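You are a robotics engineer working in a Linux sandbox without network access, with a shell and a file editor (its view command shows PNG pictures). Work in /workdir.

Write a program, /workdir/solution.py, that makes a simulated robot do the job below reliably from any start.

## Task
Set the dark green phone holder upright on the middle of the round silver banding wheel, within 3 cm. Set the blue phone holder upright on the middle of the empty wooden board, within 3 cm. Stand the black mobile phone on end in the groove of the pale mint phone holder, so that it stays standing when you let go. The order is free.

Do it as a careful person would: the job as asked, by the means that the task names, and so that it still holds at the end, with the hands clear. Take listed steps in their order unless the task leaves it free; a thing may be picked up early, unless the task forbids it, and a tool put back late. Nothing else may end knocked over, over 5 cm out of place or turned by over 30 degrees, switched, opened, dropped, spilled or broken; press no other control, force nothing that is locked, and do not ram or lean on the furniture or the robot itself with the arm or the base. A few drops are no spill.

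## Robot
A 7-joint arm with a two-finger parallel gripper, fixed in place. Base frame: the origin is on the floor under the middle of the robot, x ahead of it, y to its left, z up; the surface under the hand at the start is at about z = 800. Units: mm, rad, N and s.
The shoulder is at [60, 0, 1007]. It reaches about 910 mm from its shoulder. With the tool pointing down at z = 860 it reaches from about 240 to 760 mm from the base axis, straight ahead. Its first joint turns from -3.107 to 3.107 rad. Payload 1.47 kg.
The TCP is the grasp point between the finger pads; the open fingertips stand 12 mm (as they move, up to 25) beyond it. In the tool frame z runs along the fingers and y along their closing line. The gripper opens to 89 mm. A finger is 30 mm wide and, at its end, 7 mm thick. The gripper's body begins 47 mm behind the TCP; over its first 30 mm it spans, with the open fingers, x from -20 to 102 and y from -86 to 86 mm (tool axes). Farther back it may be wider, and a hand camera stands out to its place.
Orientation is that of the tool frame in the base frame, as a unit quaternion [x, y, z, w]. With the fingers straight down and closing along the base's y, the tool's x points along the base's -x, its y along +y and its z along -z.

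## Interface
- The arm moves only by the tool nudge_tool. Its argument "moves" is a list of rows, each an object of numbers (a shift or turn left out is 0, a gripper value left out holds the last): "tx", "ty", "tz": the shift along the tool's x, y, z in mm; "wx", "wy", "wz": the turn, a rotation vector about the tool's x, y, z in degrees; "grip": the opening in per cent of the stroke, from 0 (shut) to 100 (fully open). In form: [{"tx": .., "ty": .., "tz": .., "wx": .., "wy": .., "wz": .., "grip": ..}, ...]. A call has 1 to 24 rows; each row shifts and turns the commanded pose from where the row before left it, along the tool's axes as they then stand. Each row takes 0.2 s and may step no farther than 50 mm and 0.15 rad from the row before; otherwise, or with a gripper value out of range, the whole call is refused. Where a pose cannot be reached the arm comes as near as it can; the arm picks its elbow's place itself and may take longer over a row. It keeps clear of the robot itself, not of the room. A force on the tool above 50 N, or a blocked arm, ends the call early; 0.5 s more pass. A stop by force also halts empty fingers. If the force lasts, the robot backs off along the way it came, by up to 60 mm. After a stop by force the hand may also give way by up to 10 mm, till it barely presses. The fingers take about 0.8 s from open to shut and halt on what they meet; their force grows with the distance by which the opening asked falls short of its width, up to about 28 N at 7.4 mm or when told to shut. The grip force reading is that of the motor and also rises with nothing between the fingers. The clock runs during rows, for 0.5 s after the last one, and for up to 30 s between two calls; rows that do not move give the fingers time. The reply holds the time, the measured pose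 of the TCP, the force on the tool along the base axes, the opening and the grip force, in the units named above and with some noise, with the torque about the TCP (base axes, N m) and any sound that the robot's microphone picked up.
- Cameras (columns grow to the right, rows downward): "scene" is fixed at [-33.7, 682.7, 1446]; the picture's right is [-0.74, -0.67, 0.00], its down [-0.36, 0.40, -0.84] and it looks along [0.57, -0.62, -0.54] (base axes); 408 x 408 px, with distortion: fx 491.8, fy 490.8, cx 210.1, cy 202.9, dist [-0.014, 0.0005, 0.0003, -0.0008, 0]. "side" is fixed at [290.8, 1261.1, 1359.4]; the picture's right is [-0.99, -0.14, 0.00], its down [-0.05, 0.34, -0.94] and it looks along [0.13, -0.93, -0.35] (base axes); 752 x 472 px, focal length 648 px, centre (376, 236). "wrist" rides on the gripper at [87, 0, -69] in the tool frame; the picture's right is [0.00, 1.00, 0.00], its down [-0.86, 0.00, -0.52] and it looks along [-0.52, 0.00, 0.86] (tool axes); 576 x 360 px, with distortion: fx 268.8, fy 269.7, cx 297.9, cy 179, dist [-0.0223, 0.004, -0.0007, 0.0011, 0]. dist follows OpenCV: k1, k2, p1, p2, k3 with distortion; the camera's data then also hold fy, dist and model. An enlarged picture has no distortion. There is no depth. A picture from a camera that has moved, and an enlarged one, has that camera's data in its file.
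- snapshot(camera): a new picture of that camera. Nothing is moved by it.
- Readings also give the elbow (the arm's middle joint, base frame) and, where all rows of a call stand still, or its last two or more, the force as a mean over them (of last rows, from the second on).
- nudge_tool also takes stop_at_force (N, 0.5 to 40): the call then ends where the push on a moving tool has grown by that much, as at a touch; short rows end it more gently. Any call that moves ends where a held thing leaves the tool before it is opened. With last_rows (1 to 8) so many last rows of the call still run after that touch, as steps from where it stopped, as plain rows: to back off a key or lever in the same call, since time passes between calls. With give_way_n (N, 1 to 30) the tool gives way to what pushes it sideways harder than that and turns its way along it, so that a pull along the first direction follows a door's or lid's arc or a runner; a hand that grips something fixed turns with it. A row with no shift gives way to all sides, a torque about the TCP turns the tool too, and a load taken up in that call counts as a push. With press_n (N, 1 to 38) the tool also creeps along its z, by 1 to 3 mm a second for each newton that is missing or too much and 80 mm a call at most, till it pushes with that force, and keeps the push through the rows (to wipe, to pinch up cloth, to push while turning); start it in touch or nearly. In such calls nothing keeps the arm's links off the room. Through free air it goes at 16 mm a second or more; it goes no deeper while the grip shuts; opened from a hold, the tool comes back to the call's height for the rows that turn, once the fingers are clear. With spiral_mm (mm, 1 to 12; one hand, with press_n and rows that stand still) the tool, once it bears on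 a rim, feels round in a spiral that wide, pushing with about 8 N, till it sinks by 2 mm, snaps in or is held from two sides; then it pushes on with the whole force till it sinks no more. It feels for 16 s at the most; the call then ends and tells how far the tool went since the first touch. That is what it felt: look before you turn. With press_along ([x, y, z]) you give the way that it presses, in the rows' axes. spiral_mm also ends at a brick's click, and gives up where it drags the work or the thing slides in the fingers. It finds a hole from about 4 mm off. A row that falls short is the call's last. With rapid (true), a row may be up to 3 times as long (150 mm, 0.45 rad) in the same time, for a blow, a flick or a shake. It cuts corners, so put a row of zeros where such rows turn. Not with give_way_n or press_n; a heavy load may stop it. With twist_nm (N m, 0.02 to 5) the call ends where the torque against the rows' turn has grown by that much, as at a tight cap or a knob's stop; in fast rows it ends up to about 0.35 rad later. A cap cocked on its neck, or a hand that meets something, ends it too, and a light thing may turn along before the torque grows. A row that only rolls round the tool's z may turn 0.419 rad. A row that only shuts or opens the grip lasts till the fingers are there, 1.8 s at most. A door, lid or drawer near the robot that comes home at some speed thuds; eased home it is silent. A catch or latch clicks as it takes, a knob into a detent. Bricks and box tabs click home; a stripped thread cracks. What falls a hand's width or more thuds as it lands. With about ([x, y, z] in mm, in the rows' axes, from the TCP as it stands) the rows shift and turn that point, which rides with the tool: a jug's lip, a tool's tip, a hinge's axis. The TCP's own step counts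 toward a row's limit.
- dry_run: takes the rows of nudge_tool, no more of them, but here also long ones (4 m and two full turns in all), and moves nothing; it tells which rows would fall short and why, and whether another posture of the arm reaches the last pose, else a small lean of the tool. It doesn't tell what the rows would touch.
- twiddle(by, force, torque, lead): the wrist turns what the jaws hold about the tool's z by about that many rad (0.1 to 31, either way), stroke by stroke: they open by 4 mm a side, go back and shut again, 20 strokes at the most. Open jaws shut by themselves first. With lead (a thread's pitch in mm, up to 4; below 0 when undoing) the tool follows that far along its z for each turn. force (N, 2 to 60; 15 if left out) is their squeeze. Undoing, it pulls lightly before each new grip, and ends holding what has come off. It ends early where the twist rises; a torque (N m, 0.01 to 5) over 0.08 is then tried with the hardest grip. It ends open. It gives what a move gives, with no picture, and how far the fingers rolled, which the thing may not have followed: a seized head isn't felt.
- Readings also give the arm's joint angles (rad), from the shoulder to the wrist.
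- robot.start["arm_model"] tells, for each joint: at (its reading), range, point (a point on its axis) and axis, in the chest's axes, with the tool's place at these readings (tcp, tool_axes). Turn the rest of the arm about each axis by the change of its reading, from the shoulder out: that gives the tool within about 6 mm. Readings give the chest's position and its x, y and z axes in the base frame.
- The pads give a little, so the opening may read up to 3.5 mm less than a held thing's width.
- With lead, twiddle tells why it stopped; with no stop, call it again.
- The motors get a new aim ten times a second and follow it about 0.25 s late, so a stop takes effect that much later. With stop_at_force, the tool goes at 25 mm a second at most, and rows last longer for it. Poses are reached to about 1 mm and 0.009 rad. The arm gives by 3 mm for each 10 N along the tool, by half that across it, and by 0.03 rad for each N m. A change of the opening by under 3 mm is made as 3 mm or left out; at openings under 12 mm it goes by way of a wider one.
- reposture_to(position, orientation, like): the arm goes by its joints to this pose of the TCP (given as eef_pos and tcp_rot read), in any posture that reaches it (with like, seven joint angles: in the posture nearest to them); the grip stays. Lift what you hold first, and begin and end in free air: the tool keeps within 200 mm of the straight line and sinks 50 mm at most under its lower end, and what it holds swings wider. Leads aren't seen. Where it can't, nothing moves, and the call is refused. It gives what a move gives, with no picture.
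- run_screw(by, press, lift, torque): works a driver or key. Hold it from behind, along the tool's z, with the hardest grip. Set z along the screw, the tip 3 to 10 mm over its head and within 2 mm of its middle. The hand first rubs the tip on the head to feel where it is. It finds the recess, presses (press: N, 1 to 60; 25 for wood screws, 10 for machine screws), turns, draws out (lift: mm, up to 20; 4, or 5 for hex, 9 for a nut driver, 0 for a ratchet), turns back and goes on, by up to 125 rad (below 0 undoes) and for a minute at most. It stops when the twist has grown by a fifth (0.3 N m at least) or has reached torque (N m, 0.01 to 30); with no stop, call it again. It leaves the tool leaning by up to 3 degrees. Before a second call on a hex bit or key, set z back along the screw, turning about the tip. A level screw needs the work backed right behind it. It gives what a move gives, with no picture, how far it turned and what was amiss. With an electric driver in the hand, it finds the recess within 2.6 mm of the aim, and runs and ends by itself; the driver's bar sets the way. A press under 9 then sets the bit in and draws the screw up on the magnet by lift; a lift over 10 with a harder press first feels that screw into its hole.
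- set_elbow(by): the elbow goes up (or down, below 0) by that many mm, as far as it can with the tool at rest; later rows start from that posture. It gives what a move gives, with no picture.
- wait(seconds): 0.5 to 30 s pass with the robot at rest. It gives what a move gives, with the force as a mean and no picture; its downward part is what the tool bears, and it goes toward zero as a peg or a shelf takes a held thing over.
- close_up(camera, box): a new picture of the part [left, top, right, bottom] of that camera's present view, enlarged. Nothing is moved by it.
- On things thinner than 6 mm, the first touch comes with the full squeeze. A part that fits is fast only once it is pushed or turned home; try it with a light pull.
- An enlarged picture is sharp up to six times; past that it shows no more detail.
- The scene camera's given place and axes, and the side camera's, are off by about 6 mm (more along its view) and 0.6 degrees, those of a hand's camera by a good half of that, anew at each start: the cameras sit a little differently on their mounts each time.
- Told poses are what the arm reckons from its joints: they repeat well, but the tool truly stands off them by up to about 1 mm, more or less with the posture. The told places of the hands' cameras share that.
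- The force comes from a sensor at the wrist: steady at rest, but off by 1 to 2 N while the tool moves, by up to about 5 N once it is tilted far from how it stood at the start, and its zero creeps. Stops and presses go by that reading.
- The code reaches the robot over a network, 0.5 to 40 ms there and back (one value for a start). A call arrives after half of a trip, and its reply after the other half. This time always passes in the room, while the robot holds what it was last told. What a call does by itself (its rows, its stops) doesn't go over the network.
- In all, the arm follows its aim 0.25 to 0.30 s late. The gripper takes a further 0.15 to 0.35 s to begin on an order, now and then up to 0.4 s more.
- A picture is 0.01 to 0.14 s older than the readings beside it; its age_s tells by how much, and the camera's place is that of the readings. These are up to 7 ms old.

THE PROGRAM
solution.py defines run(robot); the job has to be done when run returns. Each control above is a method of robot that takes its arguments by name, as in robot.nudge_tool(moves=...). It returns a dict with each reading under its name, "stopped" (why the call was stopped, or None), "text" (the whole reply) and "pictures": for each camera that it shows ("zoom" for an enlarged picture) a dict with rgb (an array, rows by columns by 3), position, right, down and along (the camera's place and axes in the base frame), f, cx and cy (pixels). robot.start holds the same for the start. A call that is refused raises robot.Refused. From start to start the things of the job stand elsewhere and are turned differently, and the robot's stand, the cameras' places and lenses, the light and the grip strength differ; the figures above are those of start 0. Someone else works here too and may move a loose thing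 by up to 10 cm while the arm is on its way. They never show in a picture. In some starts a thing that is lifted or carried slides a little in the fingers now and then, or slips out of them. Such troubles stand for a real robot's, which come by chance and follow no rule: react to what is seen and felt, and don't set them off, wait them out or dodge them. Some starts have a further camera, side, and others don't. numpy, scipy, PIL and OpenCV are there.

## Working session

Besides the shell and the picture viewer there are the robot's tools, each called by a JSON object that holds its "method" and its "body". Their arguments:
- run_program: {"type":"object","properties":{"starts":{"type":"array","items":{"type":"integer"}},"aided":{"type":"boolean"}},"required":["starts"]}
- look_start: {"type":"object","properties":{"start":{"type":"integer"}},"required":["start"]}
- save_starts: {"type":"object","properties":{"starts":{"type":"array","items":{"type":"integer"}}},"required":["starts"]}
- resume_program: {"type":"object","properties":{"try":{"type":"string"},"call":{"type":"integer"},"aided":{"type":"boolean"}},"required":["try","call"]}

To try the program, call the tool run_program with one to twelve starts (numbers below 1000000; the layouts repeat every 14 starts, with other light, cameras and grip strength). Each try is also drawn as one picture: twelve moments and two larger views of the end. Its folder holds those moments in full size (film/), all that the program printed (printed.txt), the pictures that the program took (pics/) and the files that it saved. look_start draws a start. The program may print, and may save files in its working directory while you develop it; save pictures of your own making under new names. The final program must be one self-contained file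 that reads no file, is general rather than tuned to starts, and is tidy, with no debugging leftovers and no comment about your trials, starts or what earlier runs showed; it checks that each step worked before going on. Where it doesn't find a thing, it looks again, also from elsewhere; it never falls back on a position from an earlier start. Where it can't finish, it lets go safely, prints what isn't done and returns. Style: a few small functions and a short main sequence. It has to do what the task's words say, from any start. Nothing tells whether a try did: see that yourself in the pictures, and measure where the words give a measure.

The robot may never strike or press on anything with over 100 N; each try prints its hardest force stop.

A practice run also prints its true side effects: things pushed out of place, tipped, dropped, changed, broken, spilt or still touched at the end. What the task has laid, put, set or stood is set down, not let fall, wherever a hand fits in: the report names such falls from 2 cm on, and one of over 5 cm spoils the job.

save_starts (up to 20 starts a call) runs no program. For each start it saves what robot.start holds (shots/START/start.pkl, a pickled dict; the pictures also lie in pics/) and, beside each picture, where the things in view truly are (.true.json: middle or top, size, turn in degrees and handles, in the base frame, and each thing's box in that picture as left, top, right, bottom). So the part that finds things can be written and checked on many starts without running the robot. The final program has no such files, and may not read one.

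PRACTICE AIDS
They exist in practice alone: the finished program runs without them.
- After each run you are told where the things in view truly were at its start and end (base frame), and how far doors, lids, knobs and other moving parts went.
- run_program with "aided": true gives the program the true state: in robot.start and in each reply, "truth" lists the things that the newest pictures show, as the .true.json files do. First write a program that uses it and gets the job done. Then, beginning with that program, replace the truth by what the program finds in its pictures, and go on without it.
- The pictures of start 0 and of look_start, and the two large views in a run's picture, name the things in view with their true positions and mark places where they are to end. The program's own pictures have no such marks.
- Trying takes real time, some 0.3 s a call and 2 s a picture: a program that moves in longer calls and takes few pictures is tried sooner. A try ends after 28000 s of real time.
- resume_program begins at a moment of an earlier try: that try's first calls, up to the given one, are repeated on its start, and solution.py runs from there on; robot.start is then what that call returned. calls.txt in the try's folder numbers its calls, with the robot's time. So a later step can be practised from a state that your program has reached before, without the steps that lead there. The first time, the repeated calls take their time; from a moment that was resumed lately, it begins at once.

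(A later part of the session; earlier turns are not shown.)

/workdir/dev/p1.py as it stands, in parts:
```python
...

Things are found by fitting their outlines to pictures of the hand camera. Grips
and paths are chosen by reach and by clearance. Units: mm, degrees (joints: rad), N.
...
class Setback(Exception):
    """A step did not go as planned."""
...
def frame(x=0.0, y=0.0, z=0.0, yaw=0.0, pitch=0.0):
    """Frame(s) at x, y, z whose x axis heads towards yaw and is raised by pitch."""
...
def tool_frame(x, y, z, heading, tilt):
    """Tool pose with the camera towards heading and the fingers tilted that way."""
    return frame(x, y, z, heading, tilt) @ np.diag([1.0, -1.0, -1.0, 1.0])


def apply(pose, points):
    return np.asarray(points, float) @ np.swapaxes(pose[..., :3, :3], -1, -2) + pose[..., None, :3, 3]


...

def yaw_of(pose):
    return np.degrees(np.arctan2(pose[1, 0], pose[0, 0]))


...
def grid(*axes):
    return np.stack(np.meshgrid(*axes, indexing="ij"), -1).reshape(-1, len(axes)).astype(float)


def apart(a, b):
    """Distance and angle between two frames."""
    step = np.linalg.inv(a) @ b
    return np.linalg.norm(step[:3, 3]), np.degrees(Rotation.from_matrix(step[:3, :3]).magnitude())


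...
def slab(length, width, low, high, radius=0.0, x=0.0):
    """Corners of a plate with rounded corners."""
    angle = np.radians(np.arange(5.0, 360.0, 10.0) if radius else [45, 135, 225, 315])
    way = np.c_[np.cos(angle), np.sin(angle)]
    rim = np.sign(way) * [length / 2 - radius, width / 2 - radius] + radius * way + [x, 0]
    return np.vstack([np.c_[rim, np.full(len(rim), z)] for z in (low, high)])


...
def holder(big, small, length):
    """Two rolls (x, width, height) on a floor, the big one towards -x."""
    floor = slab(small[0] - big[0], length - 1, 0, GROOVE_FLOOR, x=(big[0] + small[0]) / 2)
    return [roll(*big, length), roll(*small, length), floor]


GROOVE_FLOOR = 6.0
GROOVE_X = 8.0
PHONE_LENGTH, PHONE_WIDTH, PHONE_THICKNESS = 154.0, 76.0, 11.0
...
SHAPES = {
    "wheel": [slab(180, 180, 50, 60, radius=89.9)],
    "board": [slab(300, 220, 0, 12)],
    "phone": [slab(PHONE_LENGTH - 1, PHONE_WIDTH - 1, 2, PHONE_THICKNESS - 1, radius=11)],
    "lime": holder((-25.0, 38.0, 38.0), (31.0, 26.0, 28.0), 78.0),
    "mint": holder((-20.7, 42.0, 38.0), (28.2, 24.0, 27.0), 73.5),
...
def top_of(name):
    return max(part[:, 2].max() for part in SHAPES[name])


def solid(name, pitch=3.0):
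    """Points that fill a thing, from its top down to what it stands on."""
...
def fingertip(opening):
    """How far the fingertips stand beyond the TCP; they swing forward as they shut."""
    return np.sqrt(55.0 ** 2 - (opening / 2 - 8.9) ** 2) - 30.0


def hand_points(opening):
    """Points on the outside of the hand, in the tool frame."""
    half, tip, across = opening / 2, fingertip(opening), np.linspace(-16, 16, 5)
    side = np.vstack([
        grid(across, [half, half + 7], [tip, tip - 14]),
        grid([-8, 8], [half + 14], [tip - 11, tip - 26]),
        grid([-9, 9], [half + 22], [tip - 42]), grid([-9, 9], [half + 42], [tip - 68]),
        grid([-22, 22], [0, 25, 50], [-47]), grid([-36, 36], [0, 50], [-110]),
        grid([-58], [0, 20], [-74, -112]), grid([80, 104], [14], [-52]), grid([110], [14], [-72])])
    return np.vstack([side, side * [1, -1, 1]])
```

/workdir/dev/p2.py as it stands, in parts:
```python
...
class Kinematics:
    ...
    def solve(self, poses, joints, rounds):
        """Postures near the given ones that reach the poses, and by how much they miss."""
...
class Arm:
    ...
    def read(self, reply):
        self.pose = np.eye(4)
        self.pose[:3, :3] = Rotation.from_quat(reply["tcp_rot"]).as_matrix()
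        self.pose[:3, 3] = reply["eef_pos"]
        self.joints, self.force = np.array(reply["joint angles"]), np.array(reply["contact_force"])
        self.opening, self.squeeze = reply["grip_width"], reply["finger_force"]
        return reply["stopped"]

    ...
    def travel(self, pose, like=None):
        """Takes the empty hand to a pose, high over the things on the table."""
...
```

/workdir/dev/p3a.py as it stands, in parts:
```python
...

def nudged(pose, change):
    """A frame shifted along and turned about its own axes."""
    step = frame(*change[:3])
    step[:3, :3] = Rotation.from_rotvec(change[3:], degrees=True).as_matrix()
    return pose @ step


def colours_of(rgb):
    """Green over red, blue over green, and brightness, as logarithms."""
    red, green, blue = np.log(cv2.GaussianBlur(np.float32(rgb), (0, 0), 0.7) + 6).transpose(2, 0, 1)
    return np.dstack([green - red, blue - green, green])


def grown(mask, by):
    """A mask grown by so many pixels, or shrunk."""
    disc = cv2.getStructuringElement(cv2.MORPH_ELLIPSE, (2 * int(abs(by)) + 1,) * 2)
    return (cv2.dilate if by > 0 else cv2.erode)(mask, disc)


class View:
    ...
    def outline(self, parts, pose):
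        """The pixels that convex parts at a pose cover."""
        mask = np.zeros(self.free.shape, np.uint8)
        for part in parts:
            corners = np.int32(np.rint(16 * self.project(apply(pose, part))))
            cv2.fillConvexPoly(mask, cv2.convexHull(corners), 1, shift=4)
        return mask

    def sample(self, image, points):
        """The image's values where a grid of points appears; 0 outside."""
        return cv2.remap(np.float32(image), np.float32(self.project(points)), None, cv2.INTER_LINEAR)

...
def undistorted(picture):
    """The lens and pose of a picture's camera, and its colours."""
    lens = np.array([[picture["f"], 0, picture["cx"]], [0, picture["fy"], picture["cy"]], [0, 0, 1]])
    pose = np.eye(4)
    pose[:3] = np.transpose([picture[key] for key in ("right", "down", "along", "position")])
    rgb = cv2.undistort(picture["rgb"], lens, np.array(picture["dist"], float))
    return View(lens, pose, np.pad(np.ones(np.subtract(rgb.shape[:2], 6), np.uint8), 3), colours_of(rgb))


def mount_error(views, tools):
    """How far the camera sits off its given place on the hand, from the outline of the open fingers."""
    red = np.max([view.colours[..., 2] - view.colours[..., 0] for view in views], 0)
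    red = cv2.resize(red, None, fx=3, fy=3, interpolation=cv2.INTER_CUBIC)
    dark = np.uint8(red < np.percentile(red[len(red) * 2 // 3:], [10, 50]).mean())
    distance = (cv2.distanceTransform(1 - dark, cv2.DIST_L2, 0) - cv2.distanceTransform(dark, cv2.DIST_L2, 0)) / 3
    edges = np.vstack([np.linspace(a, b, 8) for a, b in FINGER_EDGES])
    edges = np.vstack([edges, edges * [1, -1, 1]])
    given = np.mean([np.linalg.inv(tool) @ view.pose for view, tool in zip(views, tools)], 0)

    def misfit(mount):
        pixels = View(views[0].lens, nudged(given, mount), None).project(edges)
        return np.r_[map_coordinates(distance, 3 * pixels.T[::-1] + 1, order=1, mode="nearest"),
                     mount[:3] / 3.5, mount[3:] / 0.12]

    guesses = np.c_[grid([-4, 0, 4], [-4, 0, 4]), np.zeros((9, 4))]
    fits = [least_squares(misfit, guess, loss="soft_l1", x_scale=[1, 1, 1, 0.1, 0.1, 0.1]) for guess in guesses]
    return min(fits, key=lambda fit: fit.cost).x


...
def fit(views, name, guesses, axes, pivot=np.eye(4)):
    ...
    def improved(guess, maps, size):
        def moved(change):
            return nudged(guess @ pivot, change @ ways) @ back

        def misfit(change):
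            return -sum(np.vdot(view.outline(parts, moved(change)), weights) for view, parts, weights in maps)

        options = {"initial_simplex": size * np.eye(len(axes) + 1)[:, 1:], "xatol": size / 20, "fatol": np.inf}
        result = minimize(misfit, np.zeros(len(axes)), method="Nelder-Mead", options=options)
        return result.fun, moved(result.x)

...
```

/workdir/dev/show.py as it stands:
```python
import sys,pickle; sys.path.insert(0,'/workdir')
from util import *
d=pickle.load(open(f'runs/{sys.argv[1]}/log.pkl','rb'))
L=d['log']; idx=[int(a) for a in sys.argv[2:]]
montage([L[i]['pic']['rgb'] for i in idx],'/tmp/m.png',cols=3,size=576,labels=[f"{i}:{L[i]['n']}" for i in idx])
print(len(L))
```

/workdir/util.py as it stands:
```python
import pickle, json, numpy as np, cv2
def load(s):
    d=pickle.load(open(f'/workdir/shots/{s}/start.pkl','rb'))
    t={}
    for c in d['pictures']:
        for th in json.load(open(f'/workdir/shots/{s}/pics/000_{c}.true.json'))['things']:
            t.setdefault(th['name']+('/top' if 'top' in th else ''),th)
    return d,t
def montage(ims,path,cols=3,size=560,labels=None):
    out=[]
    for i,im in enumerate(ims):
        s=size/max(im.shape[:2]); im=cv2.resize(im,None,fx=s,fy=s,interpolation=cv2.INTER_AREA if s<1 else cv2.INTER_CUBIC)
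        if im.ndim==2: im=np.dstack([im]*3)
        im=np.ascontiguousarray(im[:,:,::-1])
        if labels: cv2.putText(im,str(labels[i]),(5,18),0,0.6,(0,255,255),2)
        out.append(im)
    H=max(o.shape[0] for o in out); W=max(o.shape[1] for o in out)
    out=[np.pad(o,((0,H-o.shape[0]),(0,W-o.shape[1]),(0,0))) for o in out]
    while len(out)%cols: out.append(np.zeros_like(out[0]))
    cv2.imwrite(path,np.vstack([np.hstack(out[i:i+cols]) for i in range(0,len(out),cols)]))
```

View /tmp/m.png

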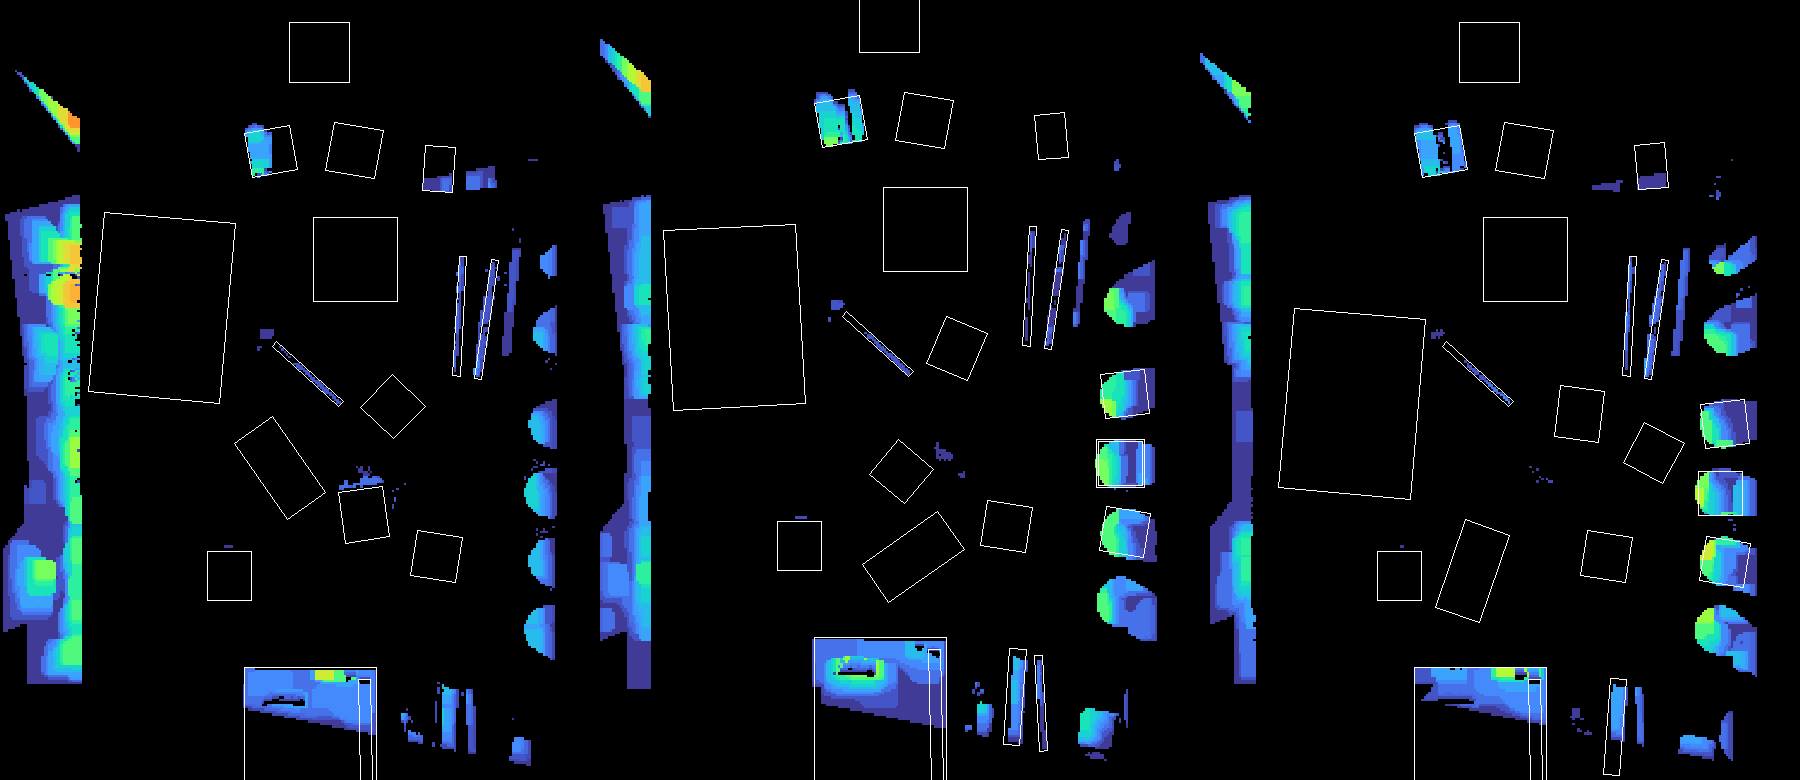

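```bash
cd /workdir && python3 dev/show.py 005_start7 14 15 16 17 18 19 20 21 25
```

```text
28
```

View /tmp/m.png

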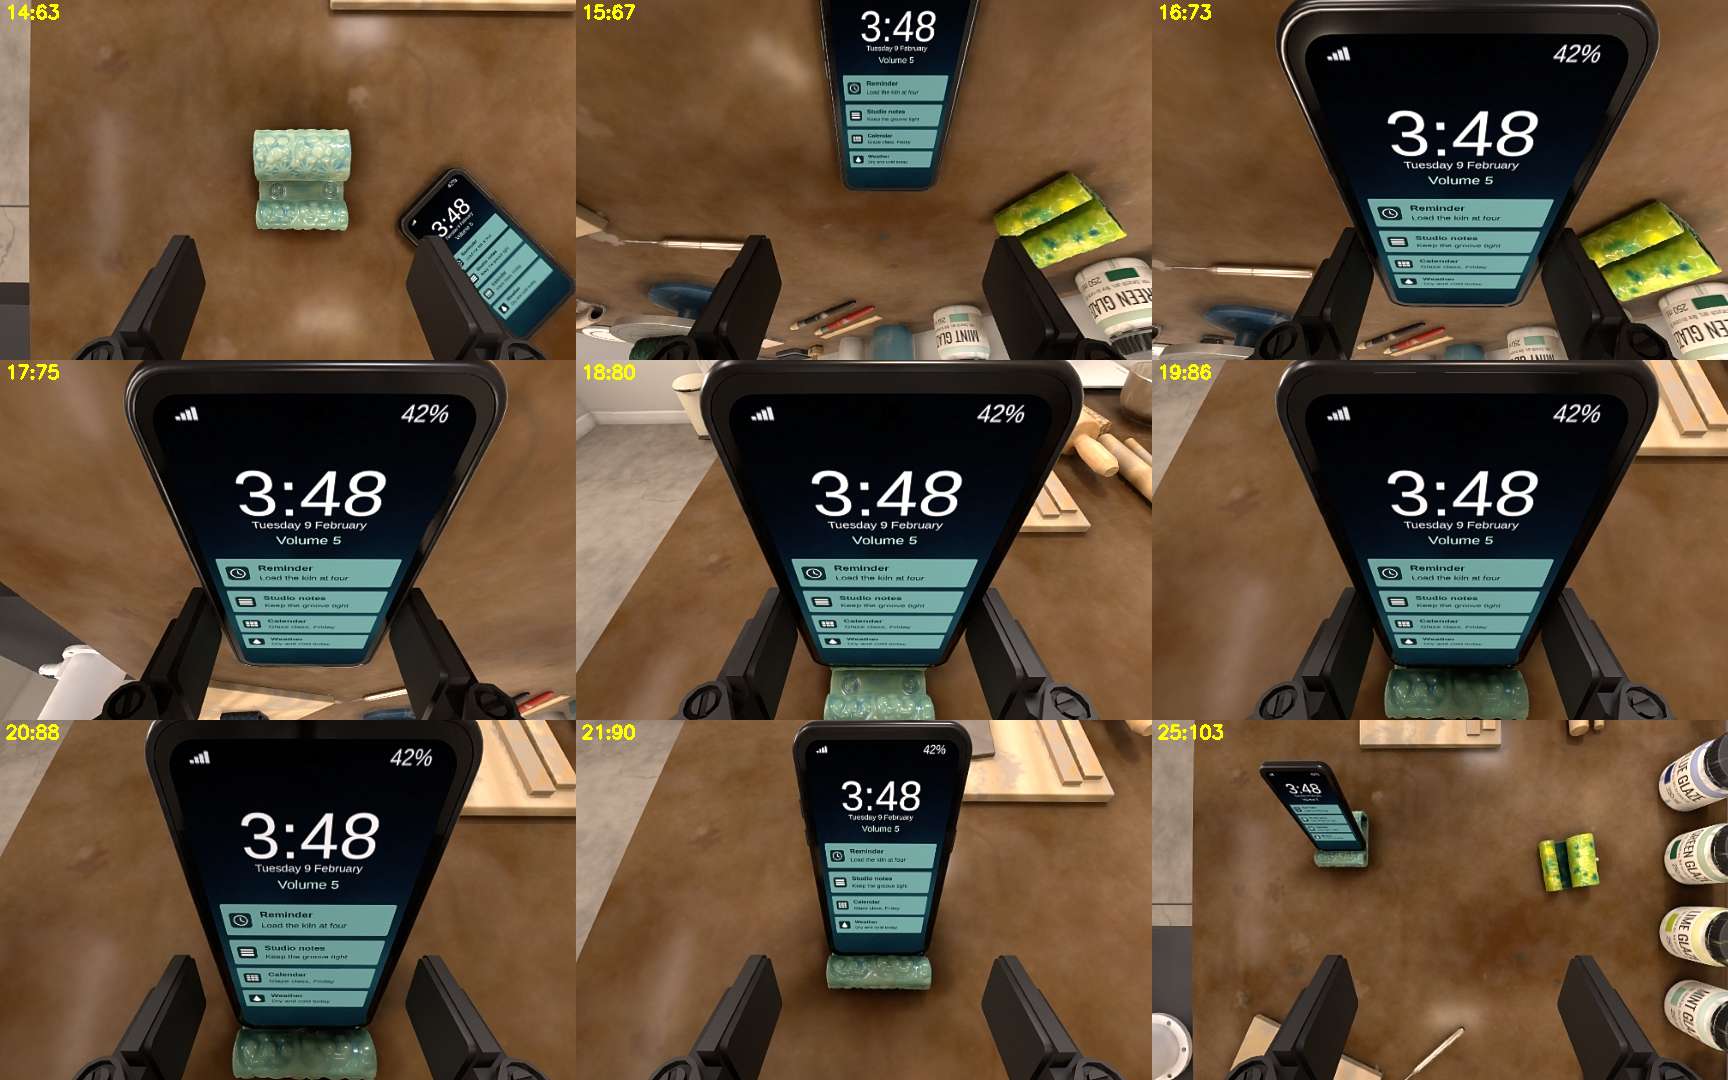

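```bash
cd /workdir && python3 - <<'E'
s=open('dev/p1.py').read()
s=s.replace('"lime": holder((-25.0, 38.0, 38.0), (31.0, 26.0, 28.0), 78.0)','"lime": holder((-18.5, 39.0, 40.0), (26.0, 24.0, 28.0), 76.0)')
s=s.replace('GROOVE_FLOOR = 6.0\n','TABLE = 800.0\nGROOVE_FLOOR = 6.0\n')
s=s.replace('''def yaw_of(pose):''','''def nudged(pose, change):
    """A frame shifted along and turned about its own axes."""
    step = frame(*change[:3])
    step[:3, :3] = Rotation.from_rotvec(change[3:], degrees=True).as_matrix()
    return pose @ step


def yaw_of(pose):''')
s=s.replace('''def hand_points(opening):
    """Points on the outside of the hand, in the tool frame."""
    half, tip, across = opening / 2, fingertip(opening), np.linspace(-16, 16, 5)
    side = np.vstack([
        grid(across, [half, half + 7], [tip, tip - 14]),
        grid([-8, 8], [half + 14], [tip - 11, tip - 26]),
        grid([-9, 9], [half + 22], [tip - 42]), grid([-9, 9], [half + 42], [tip - 68]),
        grid([-22, 22], [0, 25, 50], [-47]), grid([-36, 36], [0, 50], [-110]),
        grid([-58], [0, 20], [-74, -112]), grid([80, 104], [14], [-52]), grid([110], [14], [-72])])
    return np.vstack([side, side * [1, -1, 1]])
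''','''def finger_points(opening):
    """Points on the outside of the finger towards +y, in the tool frame."""
    half, tip = opening / 2, fingertip(opening)
    return np.vstack([grid(np.linspace(-16, 16, 5), [half, half + 7], [tip, tip - 14]),
                      grid([-16, 16], [half], [tip - 42]), grid([-8, 8], [half + 14], [tip - 11, tip - 26]),
                      grid([-9, 9], [half + 22], [tip - 42]), grid([-9, 9], [half + 42], [tip - 68])])


def hand_points(opening):
    """Points on the outside of the whole hand with its camera, in the tool frame."""
    side = np.vstack([finger_points(opening), grid([-22, 22], [0, 25, 50], [-47]), grid([-36, 36], [0, 50], [-110]),
                      grid([-58], [0, 20], [-74, -112]), grid([80, 104], [14], [-52]), grid([110], [14], [-72])])
    return np.vstack([side, side * [1, -1, 1]])
''')
open('dev/p1.py','w').write(s)
E
cat > dev/p3.py <<'E'


# ---------------------------------------------------------------- pictures

# Straight edges of an open finger's outline, in the tool frame.
FINGER_EDGES = [((-10, 44.4, 10.3), (10, 44.4, 10.1)), ((-14.1, 44.4, -22), (-14.1, 44.4, 5)),
                ((15.5, 51.4, -3), (15.4, 51.4, 6)), ((17.2, 51.4, -26), (16.9, 51.4, -12)),
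                ((14.7, 47.5, 10.5), (14.7, 50.5, 10.5))]

# Ranges of colours_of(), less the table's own colour.
COLOURS = {
    "table": [(-0.25, 0.15), (-0.50, 0.30), (-3.0, 0.4)],
    "wheel": [(0.17, 0.35), (0.25, 0.50), (-0.1, 3.0)],
    "board": [(0.05, 0.21), (0.03, 0.29), (0.2, 1.6)],
    "lime": [(0.20, 1.20), (-3.0, -0.05), (0.0, 3.0)],
    "mint": [(0.34, 0.70), (0.00, 0.40), (-0.6, 3.0)],
    "green": [(0.33, 1.50), (-0.20, 0.38), (-3.0, 0.25)],
    "blue": [(0.28, 1.20), (0.50, 1.30), (-3.0, 0.45)],
    "cards": [(0.62, 1.40), (0.28, 0.68), (0.05, 1.2)],
    "black": [(0.15, 3.00), (0.25, 1.20), (-3.0, -0.35)],
}

# Which parts of each thing show which colour. The phone's screen shows teal cards.
CARDS = [slab(72, 60, 10.5, 10.5, x=-12.5)]
LOOKS = {name: [(name, parts)] for name, parts in SHAPES.items()}
LOOKS["phone"] = [("cards", CARDS), ("black", [slab(50, 70, 10.5, 10.5, x=50), slab(25, 70, 10.5, 10.5, x=-62.5)])]

CELL = 4.0
AREA = np.stack(np.meshgrid(np.arange(100, 1100, CELL), np.arange(-600, 700, CELL)), -1)


def colours_of(rgb):
    """Green over red, blue over green, and brightness, as logarithms."""
    red, green, blue = np.log(cv2.GaussianBlur(np.float32(rgb), (0, 0), 0.7) + 6).transpose(2, 0, 1)
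    return np.dstack([green - red, blue - green, green])


def grown(mask, by):
    """A mask grown by so many pixels, or shrunk."""
    disc = cv2.getStructuringElement(cv2.MORPH_ELLIPSE, (2 * abs(by) + 1,) * 2)
    return (cv2.dilate if by > 0 else cv2.erode)(mask, disc)


class View:
    """A camera without distortion, the pixels that nothing hides and the colours seen."""

    def __init__(self, lens, pose, free=None, colours=None):
        self.lens, self.pose, self.free, self.colours = lens, pose, free, colours

    def project(self, points):
        seen = (points - self.pose[:3, 3]) @ (self.pose[:3, :3] @ self.lens.T)
        return np.clip(seen[..., :2] / np.maximum(seen[..., 2:], 1.0), -1500, 1500)

    def outline(self, parts, pose):
        """The pixels that convex parts at a pose cover."""
        mask = np.zeros(self.free.shape, np.uint8)
        for part in parts:
            corners = np.int32(np.rint(16 * self.project(apply(pose, part))))
            cv2.fillConvexPoly(mask, cv2.convexHull(corners), 1, shift=4)
        return mask

    def sample(self, image, points):
        """The image's values where a grid of points appears; 0 outside."""
        return cv2.remap(np.float32(image), np.float32(self.project(points)), None, cv2.INTER_LINEAR)

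    def likeness(self, colour):
        low, high = np.float32(COLOURS[colour]).T
        margin = np.minimum(self.colours - low, high - self.colours) / np.float32([0.06, 0.08, 0.25])
        return np.clip(0.5 + margin.min(-1), 0, 1)

    def without(self, parts, pose):
        """The view less what the parts hide."""
        return View(self.lens, self.pose, self.free & ~grown(self.outline(parts, pose), 3), self.colours)

    def around(self, name, pose, size=300):
        """The part of the view around a thing, brought to a fixed size."""
        pixels = np.clip(self.project(apply(pose, np.vstack(SHAPES[name]))), 0, self.free.shape[::-1])
        scale = 0.65 * size / max(np.ptp(pixels, axis=0).max(), 20.0)
        warp = np.c_[scale * np.eye(2), size / 2 - scale * (pixels.min(0) + pixels.max(0)) / 2]
        free, colours = (cv2.warpAffine(image, warp, (size, size)) for image in (self.free, self.colours))
        return View(np.vstack([warp, [0, 0, 1]]) @ self.lens, self.pose, free, colours)

    def shows(self, name, pose):
        """Whether most of the thing's upper side is in view."""
        camera = np.linalg.solve(pose, self.pose[:, 3])[:3]
        share = self.sample(self.free, apply(pose, solid(name, 20.0))[None]).mean()
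        return share > 0.5 and camera[2] > 0.4 * np.linalg.norm(camera)


def overhead(corner, shape):
    """A view from far above with one pixel for each cell, the first at the corner's x and y."""
    return View(np.diag([1e7 / CELL, 1e7 / CELL, 1]), frame(*corner, -1e7), np.ones(shape))


def undistorted(picture):
    lens = np.array([[picture["f"], 0, picture["cx"]], [0, picture["fy"], picture["cy"]], [0, 0, 1]])
    pose = np.eye(4)
    pose[:3] = np.transpose([picture[key] for key in ("right", "down", "along", "position")])
    rgb = cv2.undistort(picture["rgb"], lens, np.array(picture["dist"], float))
    return View(lens, pose, np.pad(np.ones(np.subtract(rgb.shape[:2], 6), np.uint8), 3), colours_of(rgb))


def mount_error(views, given):
    """How far the camera sits off its given place on the hand, from the outline of the open fingers."""
    red = np.max([view.colours[..., 2] - view.colours[..., 0] for view in views], 0)
    red = cv2.resize(red, None, fx=3, fy=3, interpolation=cv2.INTER_CUBIC)
    dark = np.uint8(red < np.percentile(red[len(red) * 2 // 3:], [10, 50]).mean())
    distance = (cv2.distanceTransform(1 - dark, cv2.DIST_L2, 0) - cv2.distanceTransform(dark, cv2.DIST_L2, 0)) / 3
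    edges = np.vstack([np.linspace(a, b, 8) for a, b in FINGER_EDGES])
    edges = np.vstack([edges, edges * [1, -1, 1]])

    def misfit(error):
        pixels = View(views[0].lens, nudged(given, error)).project(edges)
        return np.r_[map_coordinates(distance, 3 * pixels.T[::-1] + 1, order=1, mode="nearest"),
                     error[:3] / 3.5, error[3:] / 0.12]

    guesses = np.c_[grid([-5, 0, 5], [-5, 0, 5]), np.zeros((9, 4))]
    fits = [least_squares(misfit, guess, loss="soft_l1", x_scale=[1, 1, 1, 0.1, 0.1, 0.1]) for guess in guesses]
    return min(fits, key=lambda result: result.cost).x


# ---------------------------------------------------------------- finding things

def search(views, name, ground, vacant):
    """Roughly where on the ground, in the vacant cells, the thing's colours and size are best found."""
    points = np.dstack([AREA, ground + 0.8 * top_of(name)])
    seen = np.maximum(sum(view.sample(view.free, points) for view in views), 0.5)
    maps = {colour: sum(view.sample(view.likeness(colour) * view.free, points) for view in views) / seen * vacant
            for colour, _ in LOOKS[name]}
    half = int(np.hypot(*np.vstack(SHAPES[name])[:, :2].T).max() / CELL) + 6
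    stencil, found = overhead([-half * CELL] * 2, [2 * half + 1] * 2), []
    for yaw in np.arange(0, {"wheel": 1, "phone": 360}.get(name, 180), 7.5):
        whole, score = stencil.outline(SHAPES[name], frame(yaw=yaw)), 1.0
        ring = grown(whole, 4) - whole
        for colour, parts in LOOKS[name]:
            inside = stencil.outline(parts, frame(yaw=yaw))
            score = np.minimum(score, cv2.filter2D(maps[colour], -1, inside / inside.sum() - ring / ring.sum()))
        best = np.unravel_index(score.argmax(), score.shape)
        found.append((score[best], *AREA[best], ground[best], yaw))
    return frame(*max(found)[1:])


def belonging(view, mask):
    """For each pixel, from 1 to -1: whether its colour is rather found inside the mask or around it."""
    bins = np.int32(np.clip((view.colours - [-0.5, -0.8, -2.8]) / [0.04, 0.05, 0.14], 0, 39))
    index, shares = np.ravel_multi_index(bins.transpose(2, 0, 1), (40, 40, 40)), []
    for region in (grown(mask, -4), grown(mask, 30) - grown(mask, 4)):
        counts = np.bincount(index[region & view.free > 0], minlength=40 ** 3).reshape(40, 40, 40)
        shares.append(gaussian_filter(counts / max(1, counts.sum()), 1.2).ravel())
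    return np.float32((shares[0] - shares[1]) / (shares[0] + shares[1] + 1e-6))[index] * view.free


def fit(views, name, guesses, axes, pivot):
    """The pose near one of the guesses whose outline fits best; it changes along these axes of the pivot."""
    def improved(guess, maps, size):
        def moved(change):
            return nudged(pivot, change @ np.eye(6)[axes]) @ np.linalg.solve(pivot, guess)

        def misfit(change):
            pose = moved(change)
            return -sum(np.vdot(view.outline(parts, pose), weights) for view, parts, weights in maps)

        options = {"initial_simplex": size * np.eye(len(axes) + 1)[:, 1:], "xatol": size / 20, "fatol": np.inf}
        result = minimize(misfit, np.zeros(len(axes)), method="Nelder-Mead", options=options)
        return result.fun, moved(result.x)

    maps = [(view, parts, (view.likeness(colour) - 0.35) * view.free) for view in views for colour, parts in LOOKS[name]]
    for size in (6.0, 3.0, 1.5):
        ranked = sorted((improved(guess, maps, size) for guess in guesses), key=lambda result: result[0])
        guesses = [pose for _, pose in ranked]
        maps = [(view, parts, belonging(view, view.outline(parts, guesses[0])))
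                for view in views for parts in [SHAPES[name]] + [CARDS] * (name == "phone")]
    return guesses[0]


def match(views, name, pose):
    """Up to 1: how well the views show the thing's colours at a pose, and none of them around it."""
    scores = []
    for colour, parts in LOOKS[name]:
        sums = np.zeros((2, 2))
        for view in views:
            whole = view.outline(SHAPES[name], pose)
            regions = np.stack([view.outline(parts, pose), grown(whole, 24) - grown(whole, 4)]) * view.free
            sums += np.c_[(regions * view.likeness(colour)).sum((1, 2)), regions.sum((1, 2))]
        inside, outside = sums[:, 0] / np.maximum(sums[:, 1], 1)
        scores.append(inside - outside)
    return min(scores)


def refined(views, name, guess):
    """The exact pose of a thing that stands near the guess, or None."""
    views = [view.around(name, guess) for view in views if view.shows(name, guess)]
    turns = (0,) if name in ("wheel", "board", "phone") else (0, 90, 180, 270)
    axes = [0, 1] if name == "wheel" else [0, 1, 5]
    pose = fit(views, name, [guess @ frame(yaw=turn) for turn in turns], axes, frame(*guess[:3, 3]))
    return pose if match(views, name, pose) > 0.45 else None


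def clutter(views, poses):
    """Points that fill whatever else is on the table, each cell up to where the views agree best."""
    images, levels, spreads, filled = [], np.arange(7.0, 130.0, 5.0), [], []
    for view in views:
        known = sum(grown(view.outline(SHAPES[name], pose), 3) for name, pose in poses.items())
        images.append(np.dstack([view.colours, (1 - view.likeness("table")) * (known == 0)]))
    for level in levels:
        points = np.dstack([AREA, np.full(AREA.shape[:2], TABLE + level)])
        seen = np.array([view.sample(view.free, points) > 0.99 for view in views])[..., None]
        values = np.array([view.sample(image, points) for view, image in zip(views, images)])
        count = seen.sum(0)[..., 0]
        mean = (values * seen).sum(0) / np.maximum(count, 1)[..., None]
        spread = np.where(count > 1, np.abs((values - mean) * seen).sum((0, 3)) / np.maximum(count - 1, 1), 1)
        spreads.append(cv2.GaussianBlur(np.minimum(spread, 1), (0, 0), 2.5) + level / 2000)
        filled.append((count > 1) & (np.where(seen, values, 1)[..., 3].min(0) > 0.5))
    filled = np.cumprod([cv2.medianBlur(np.uint8(layer), 3) for layer in filled], 0)
    tops = cv2.dilate(levels[np.argmin(spreads, 0)] * filled[0], np.ones((7, 7)))
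    layer, row, column = np.nonzero(filled * (levels[:, None, None] <= tops))
    return np.c_[AREA[row, column], TABLE + levels[layer] + 3]


# Tool poses (x, y, heading, tilt) for an overview, and further ones if a thing is missing.
STATIONS = [(400, -100, 0, 10), (560, -250, 90, 25), (600, 0, 90, 31),
            (600, 230, 90, 31), (560, 400, 90, 31), (620, 150, 0, 42)]
MORE_STATIONS = [(600, -200, 0, 42), (420, -380, 0, 25), (380, 100, 0, 25), (420, 380, 0, 25), (600, 380, 0, 45)]


class World:
    """What the hand camera has shown of the things on the table."""

    def __init__(self, arm):
        self.arm, self.poses, self.clutter = arm, {}, np.zeros((0, 3))
        self.given_mount = self.mount_error = self.table_colour = None

    def shoot(self, pose=None):
        """A picture from the given pose, or from here, and the tool's pose."""
        if pose is not None:
            self.arm.travel(pose)
        self.arm.rest()
        return undistorted(self.arm.robot.snapshot(camera="wrist")["pictures"]["wrist"]), self.arm.pose

    def calibrate(self, shots):
        views = [view for view, _ in shots]
        self.given_mount = np.mean([np.linalg.solve(tool, view.pose) for view, tool in shots], 0)
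        self.mount_error = mount_error(views, self.given_mount)
        self.table_colour = np.median([view.colours[:200] for view in views], (0, 1, 2))

    def corrected(self, view, tool):
        """The view from the camera's true place, less the fingers and the table's colour."""
        view = View(view.lens, nudged(view.pose, self.mount_error), view.free, view.colours - self.table_colour)
        finger = finger_points(self.arm.opening)
        return view.without([finger, finger * [1, -1, 1]], tool)

    def view(self, pose=None):
        return self.corrected(*self.shoot(pose))

    def locate(self, name, views):
        """Finds a thing where it was or else anywhere in the views; forgets it if they don't show it."""
        last = self.poses.pop(name, None)
        pose = None if last is None else refined(views, name, last)
        if pose is None:
            ground, vacant = np.full(AREA.shape[:2], TABLE), np.ones(AREA.shape[:2], bool)
            for other, at in self.poses.items():
                covered = overhead(AREA[0, 0], ground.shape).outline(SHAPES[other], at) > 0
                if other not in ("wheel", "board"):
                    vacant &= ~covered
                elif name not in ("wheel", "board"):
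                    ground[covered] += top_of(other)
            pose = refined(views, name, search(views, name, ground, vacant))
        if pose is not None:
            self.poses[name] = pose
        return pose is not None

    def survey(self):
        """Finds all things from above, and looks from more places if one is missing."""
        shots = []
        for stations in (STATIONS, MORE_STATIONS):
            shots += [self.shoot(tool_frame(x, y, TABLE + 320, heading, tilt)) for x, y, heading, tilt in stations]
            if self.mount_error is None:
                self.calibrate(shots)
            views = [self.corrected(*shot) for shot in shots]
            for name in ("wheel", "board", "phone", "lime", "green", "blue", "mint"):
                if name != "mint" or not phone_stands(self):
                    self.locate(name, views)
            if set(SHAPES) - set(self.poses) <= {"lime"}:
                break
        self.clutter = clutter(views, self.poses)

    def find(self, name, pose=None):
        """Looks at a thing from the given pose or from here, else from above; tells whether it has stayed put."""
        last = self.poses[name]
        if not self.locate(name, [self.view(pose)]):
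            self.survey()
        if name not in self.poses:
            raise Setback(f"the {name} is not to be seen")
        return np.abs(apply(last, solid(name, 40.0))[:, None] - apply(self.poses[name], solid(name, 40.0))).max(2).min(1).max() < 100 and np.linalg.norm(last[:3, 3] - self.poses[name][:3, 3]) < 8 and apart(last, self.poses[name])[1] < 8

    def obstacles(self, but=(), only=None):
        names = [name for name in only or self.poses if name not in but]
        return cKDTree(np.vstack([apply(self.poses[name], solid(name)) for name in names]), balanced_tree=False)
E
```

```text
(no output)
```

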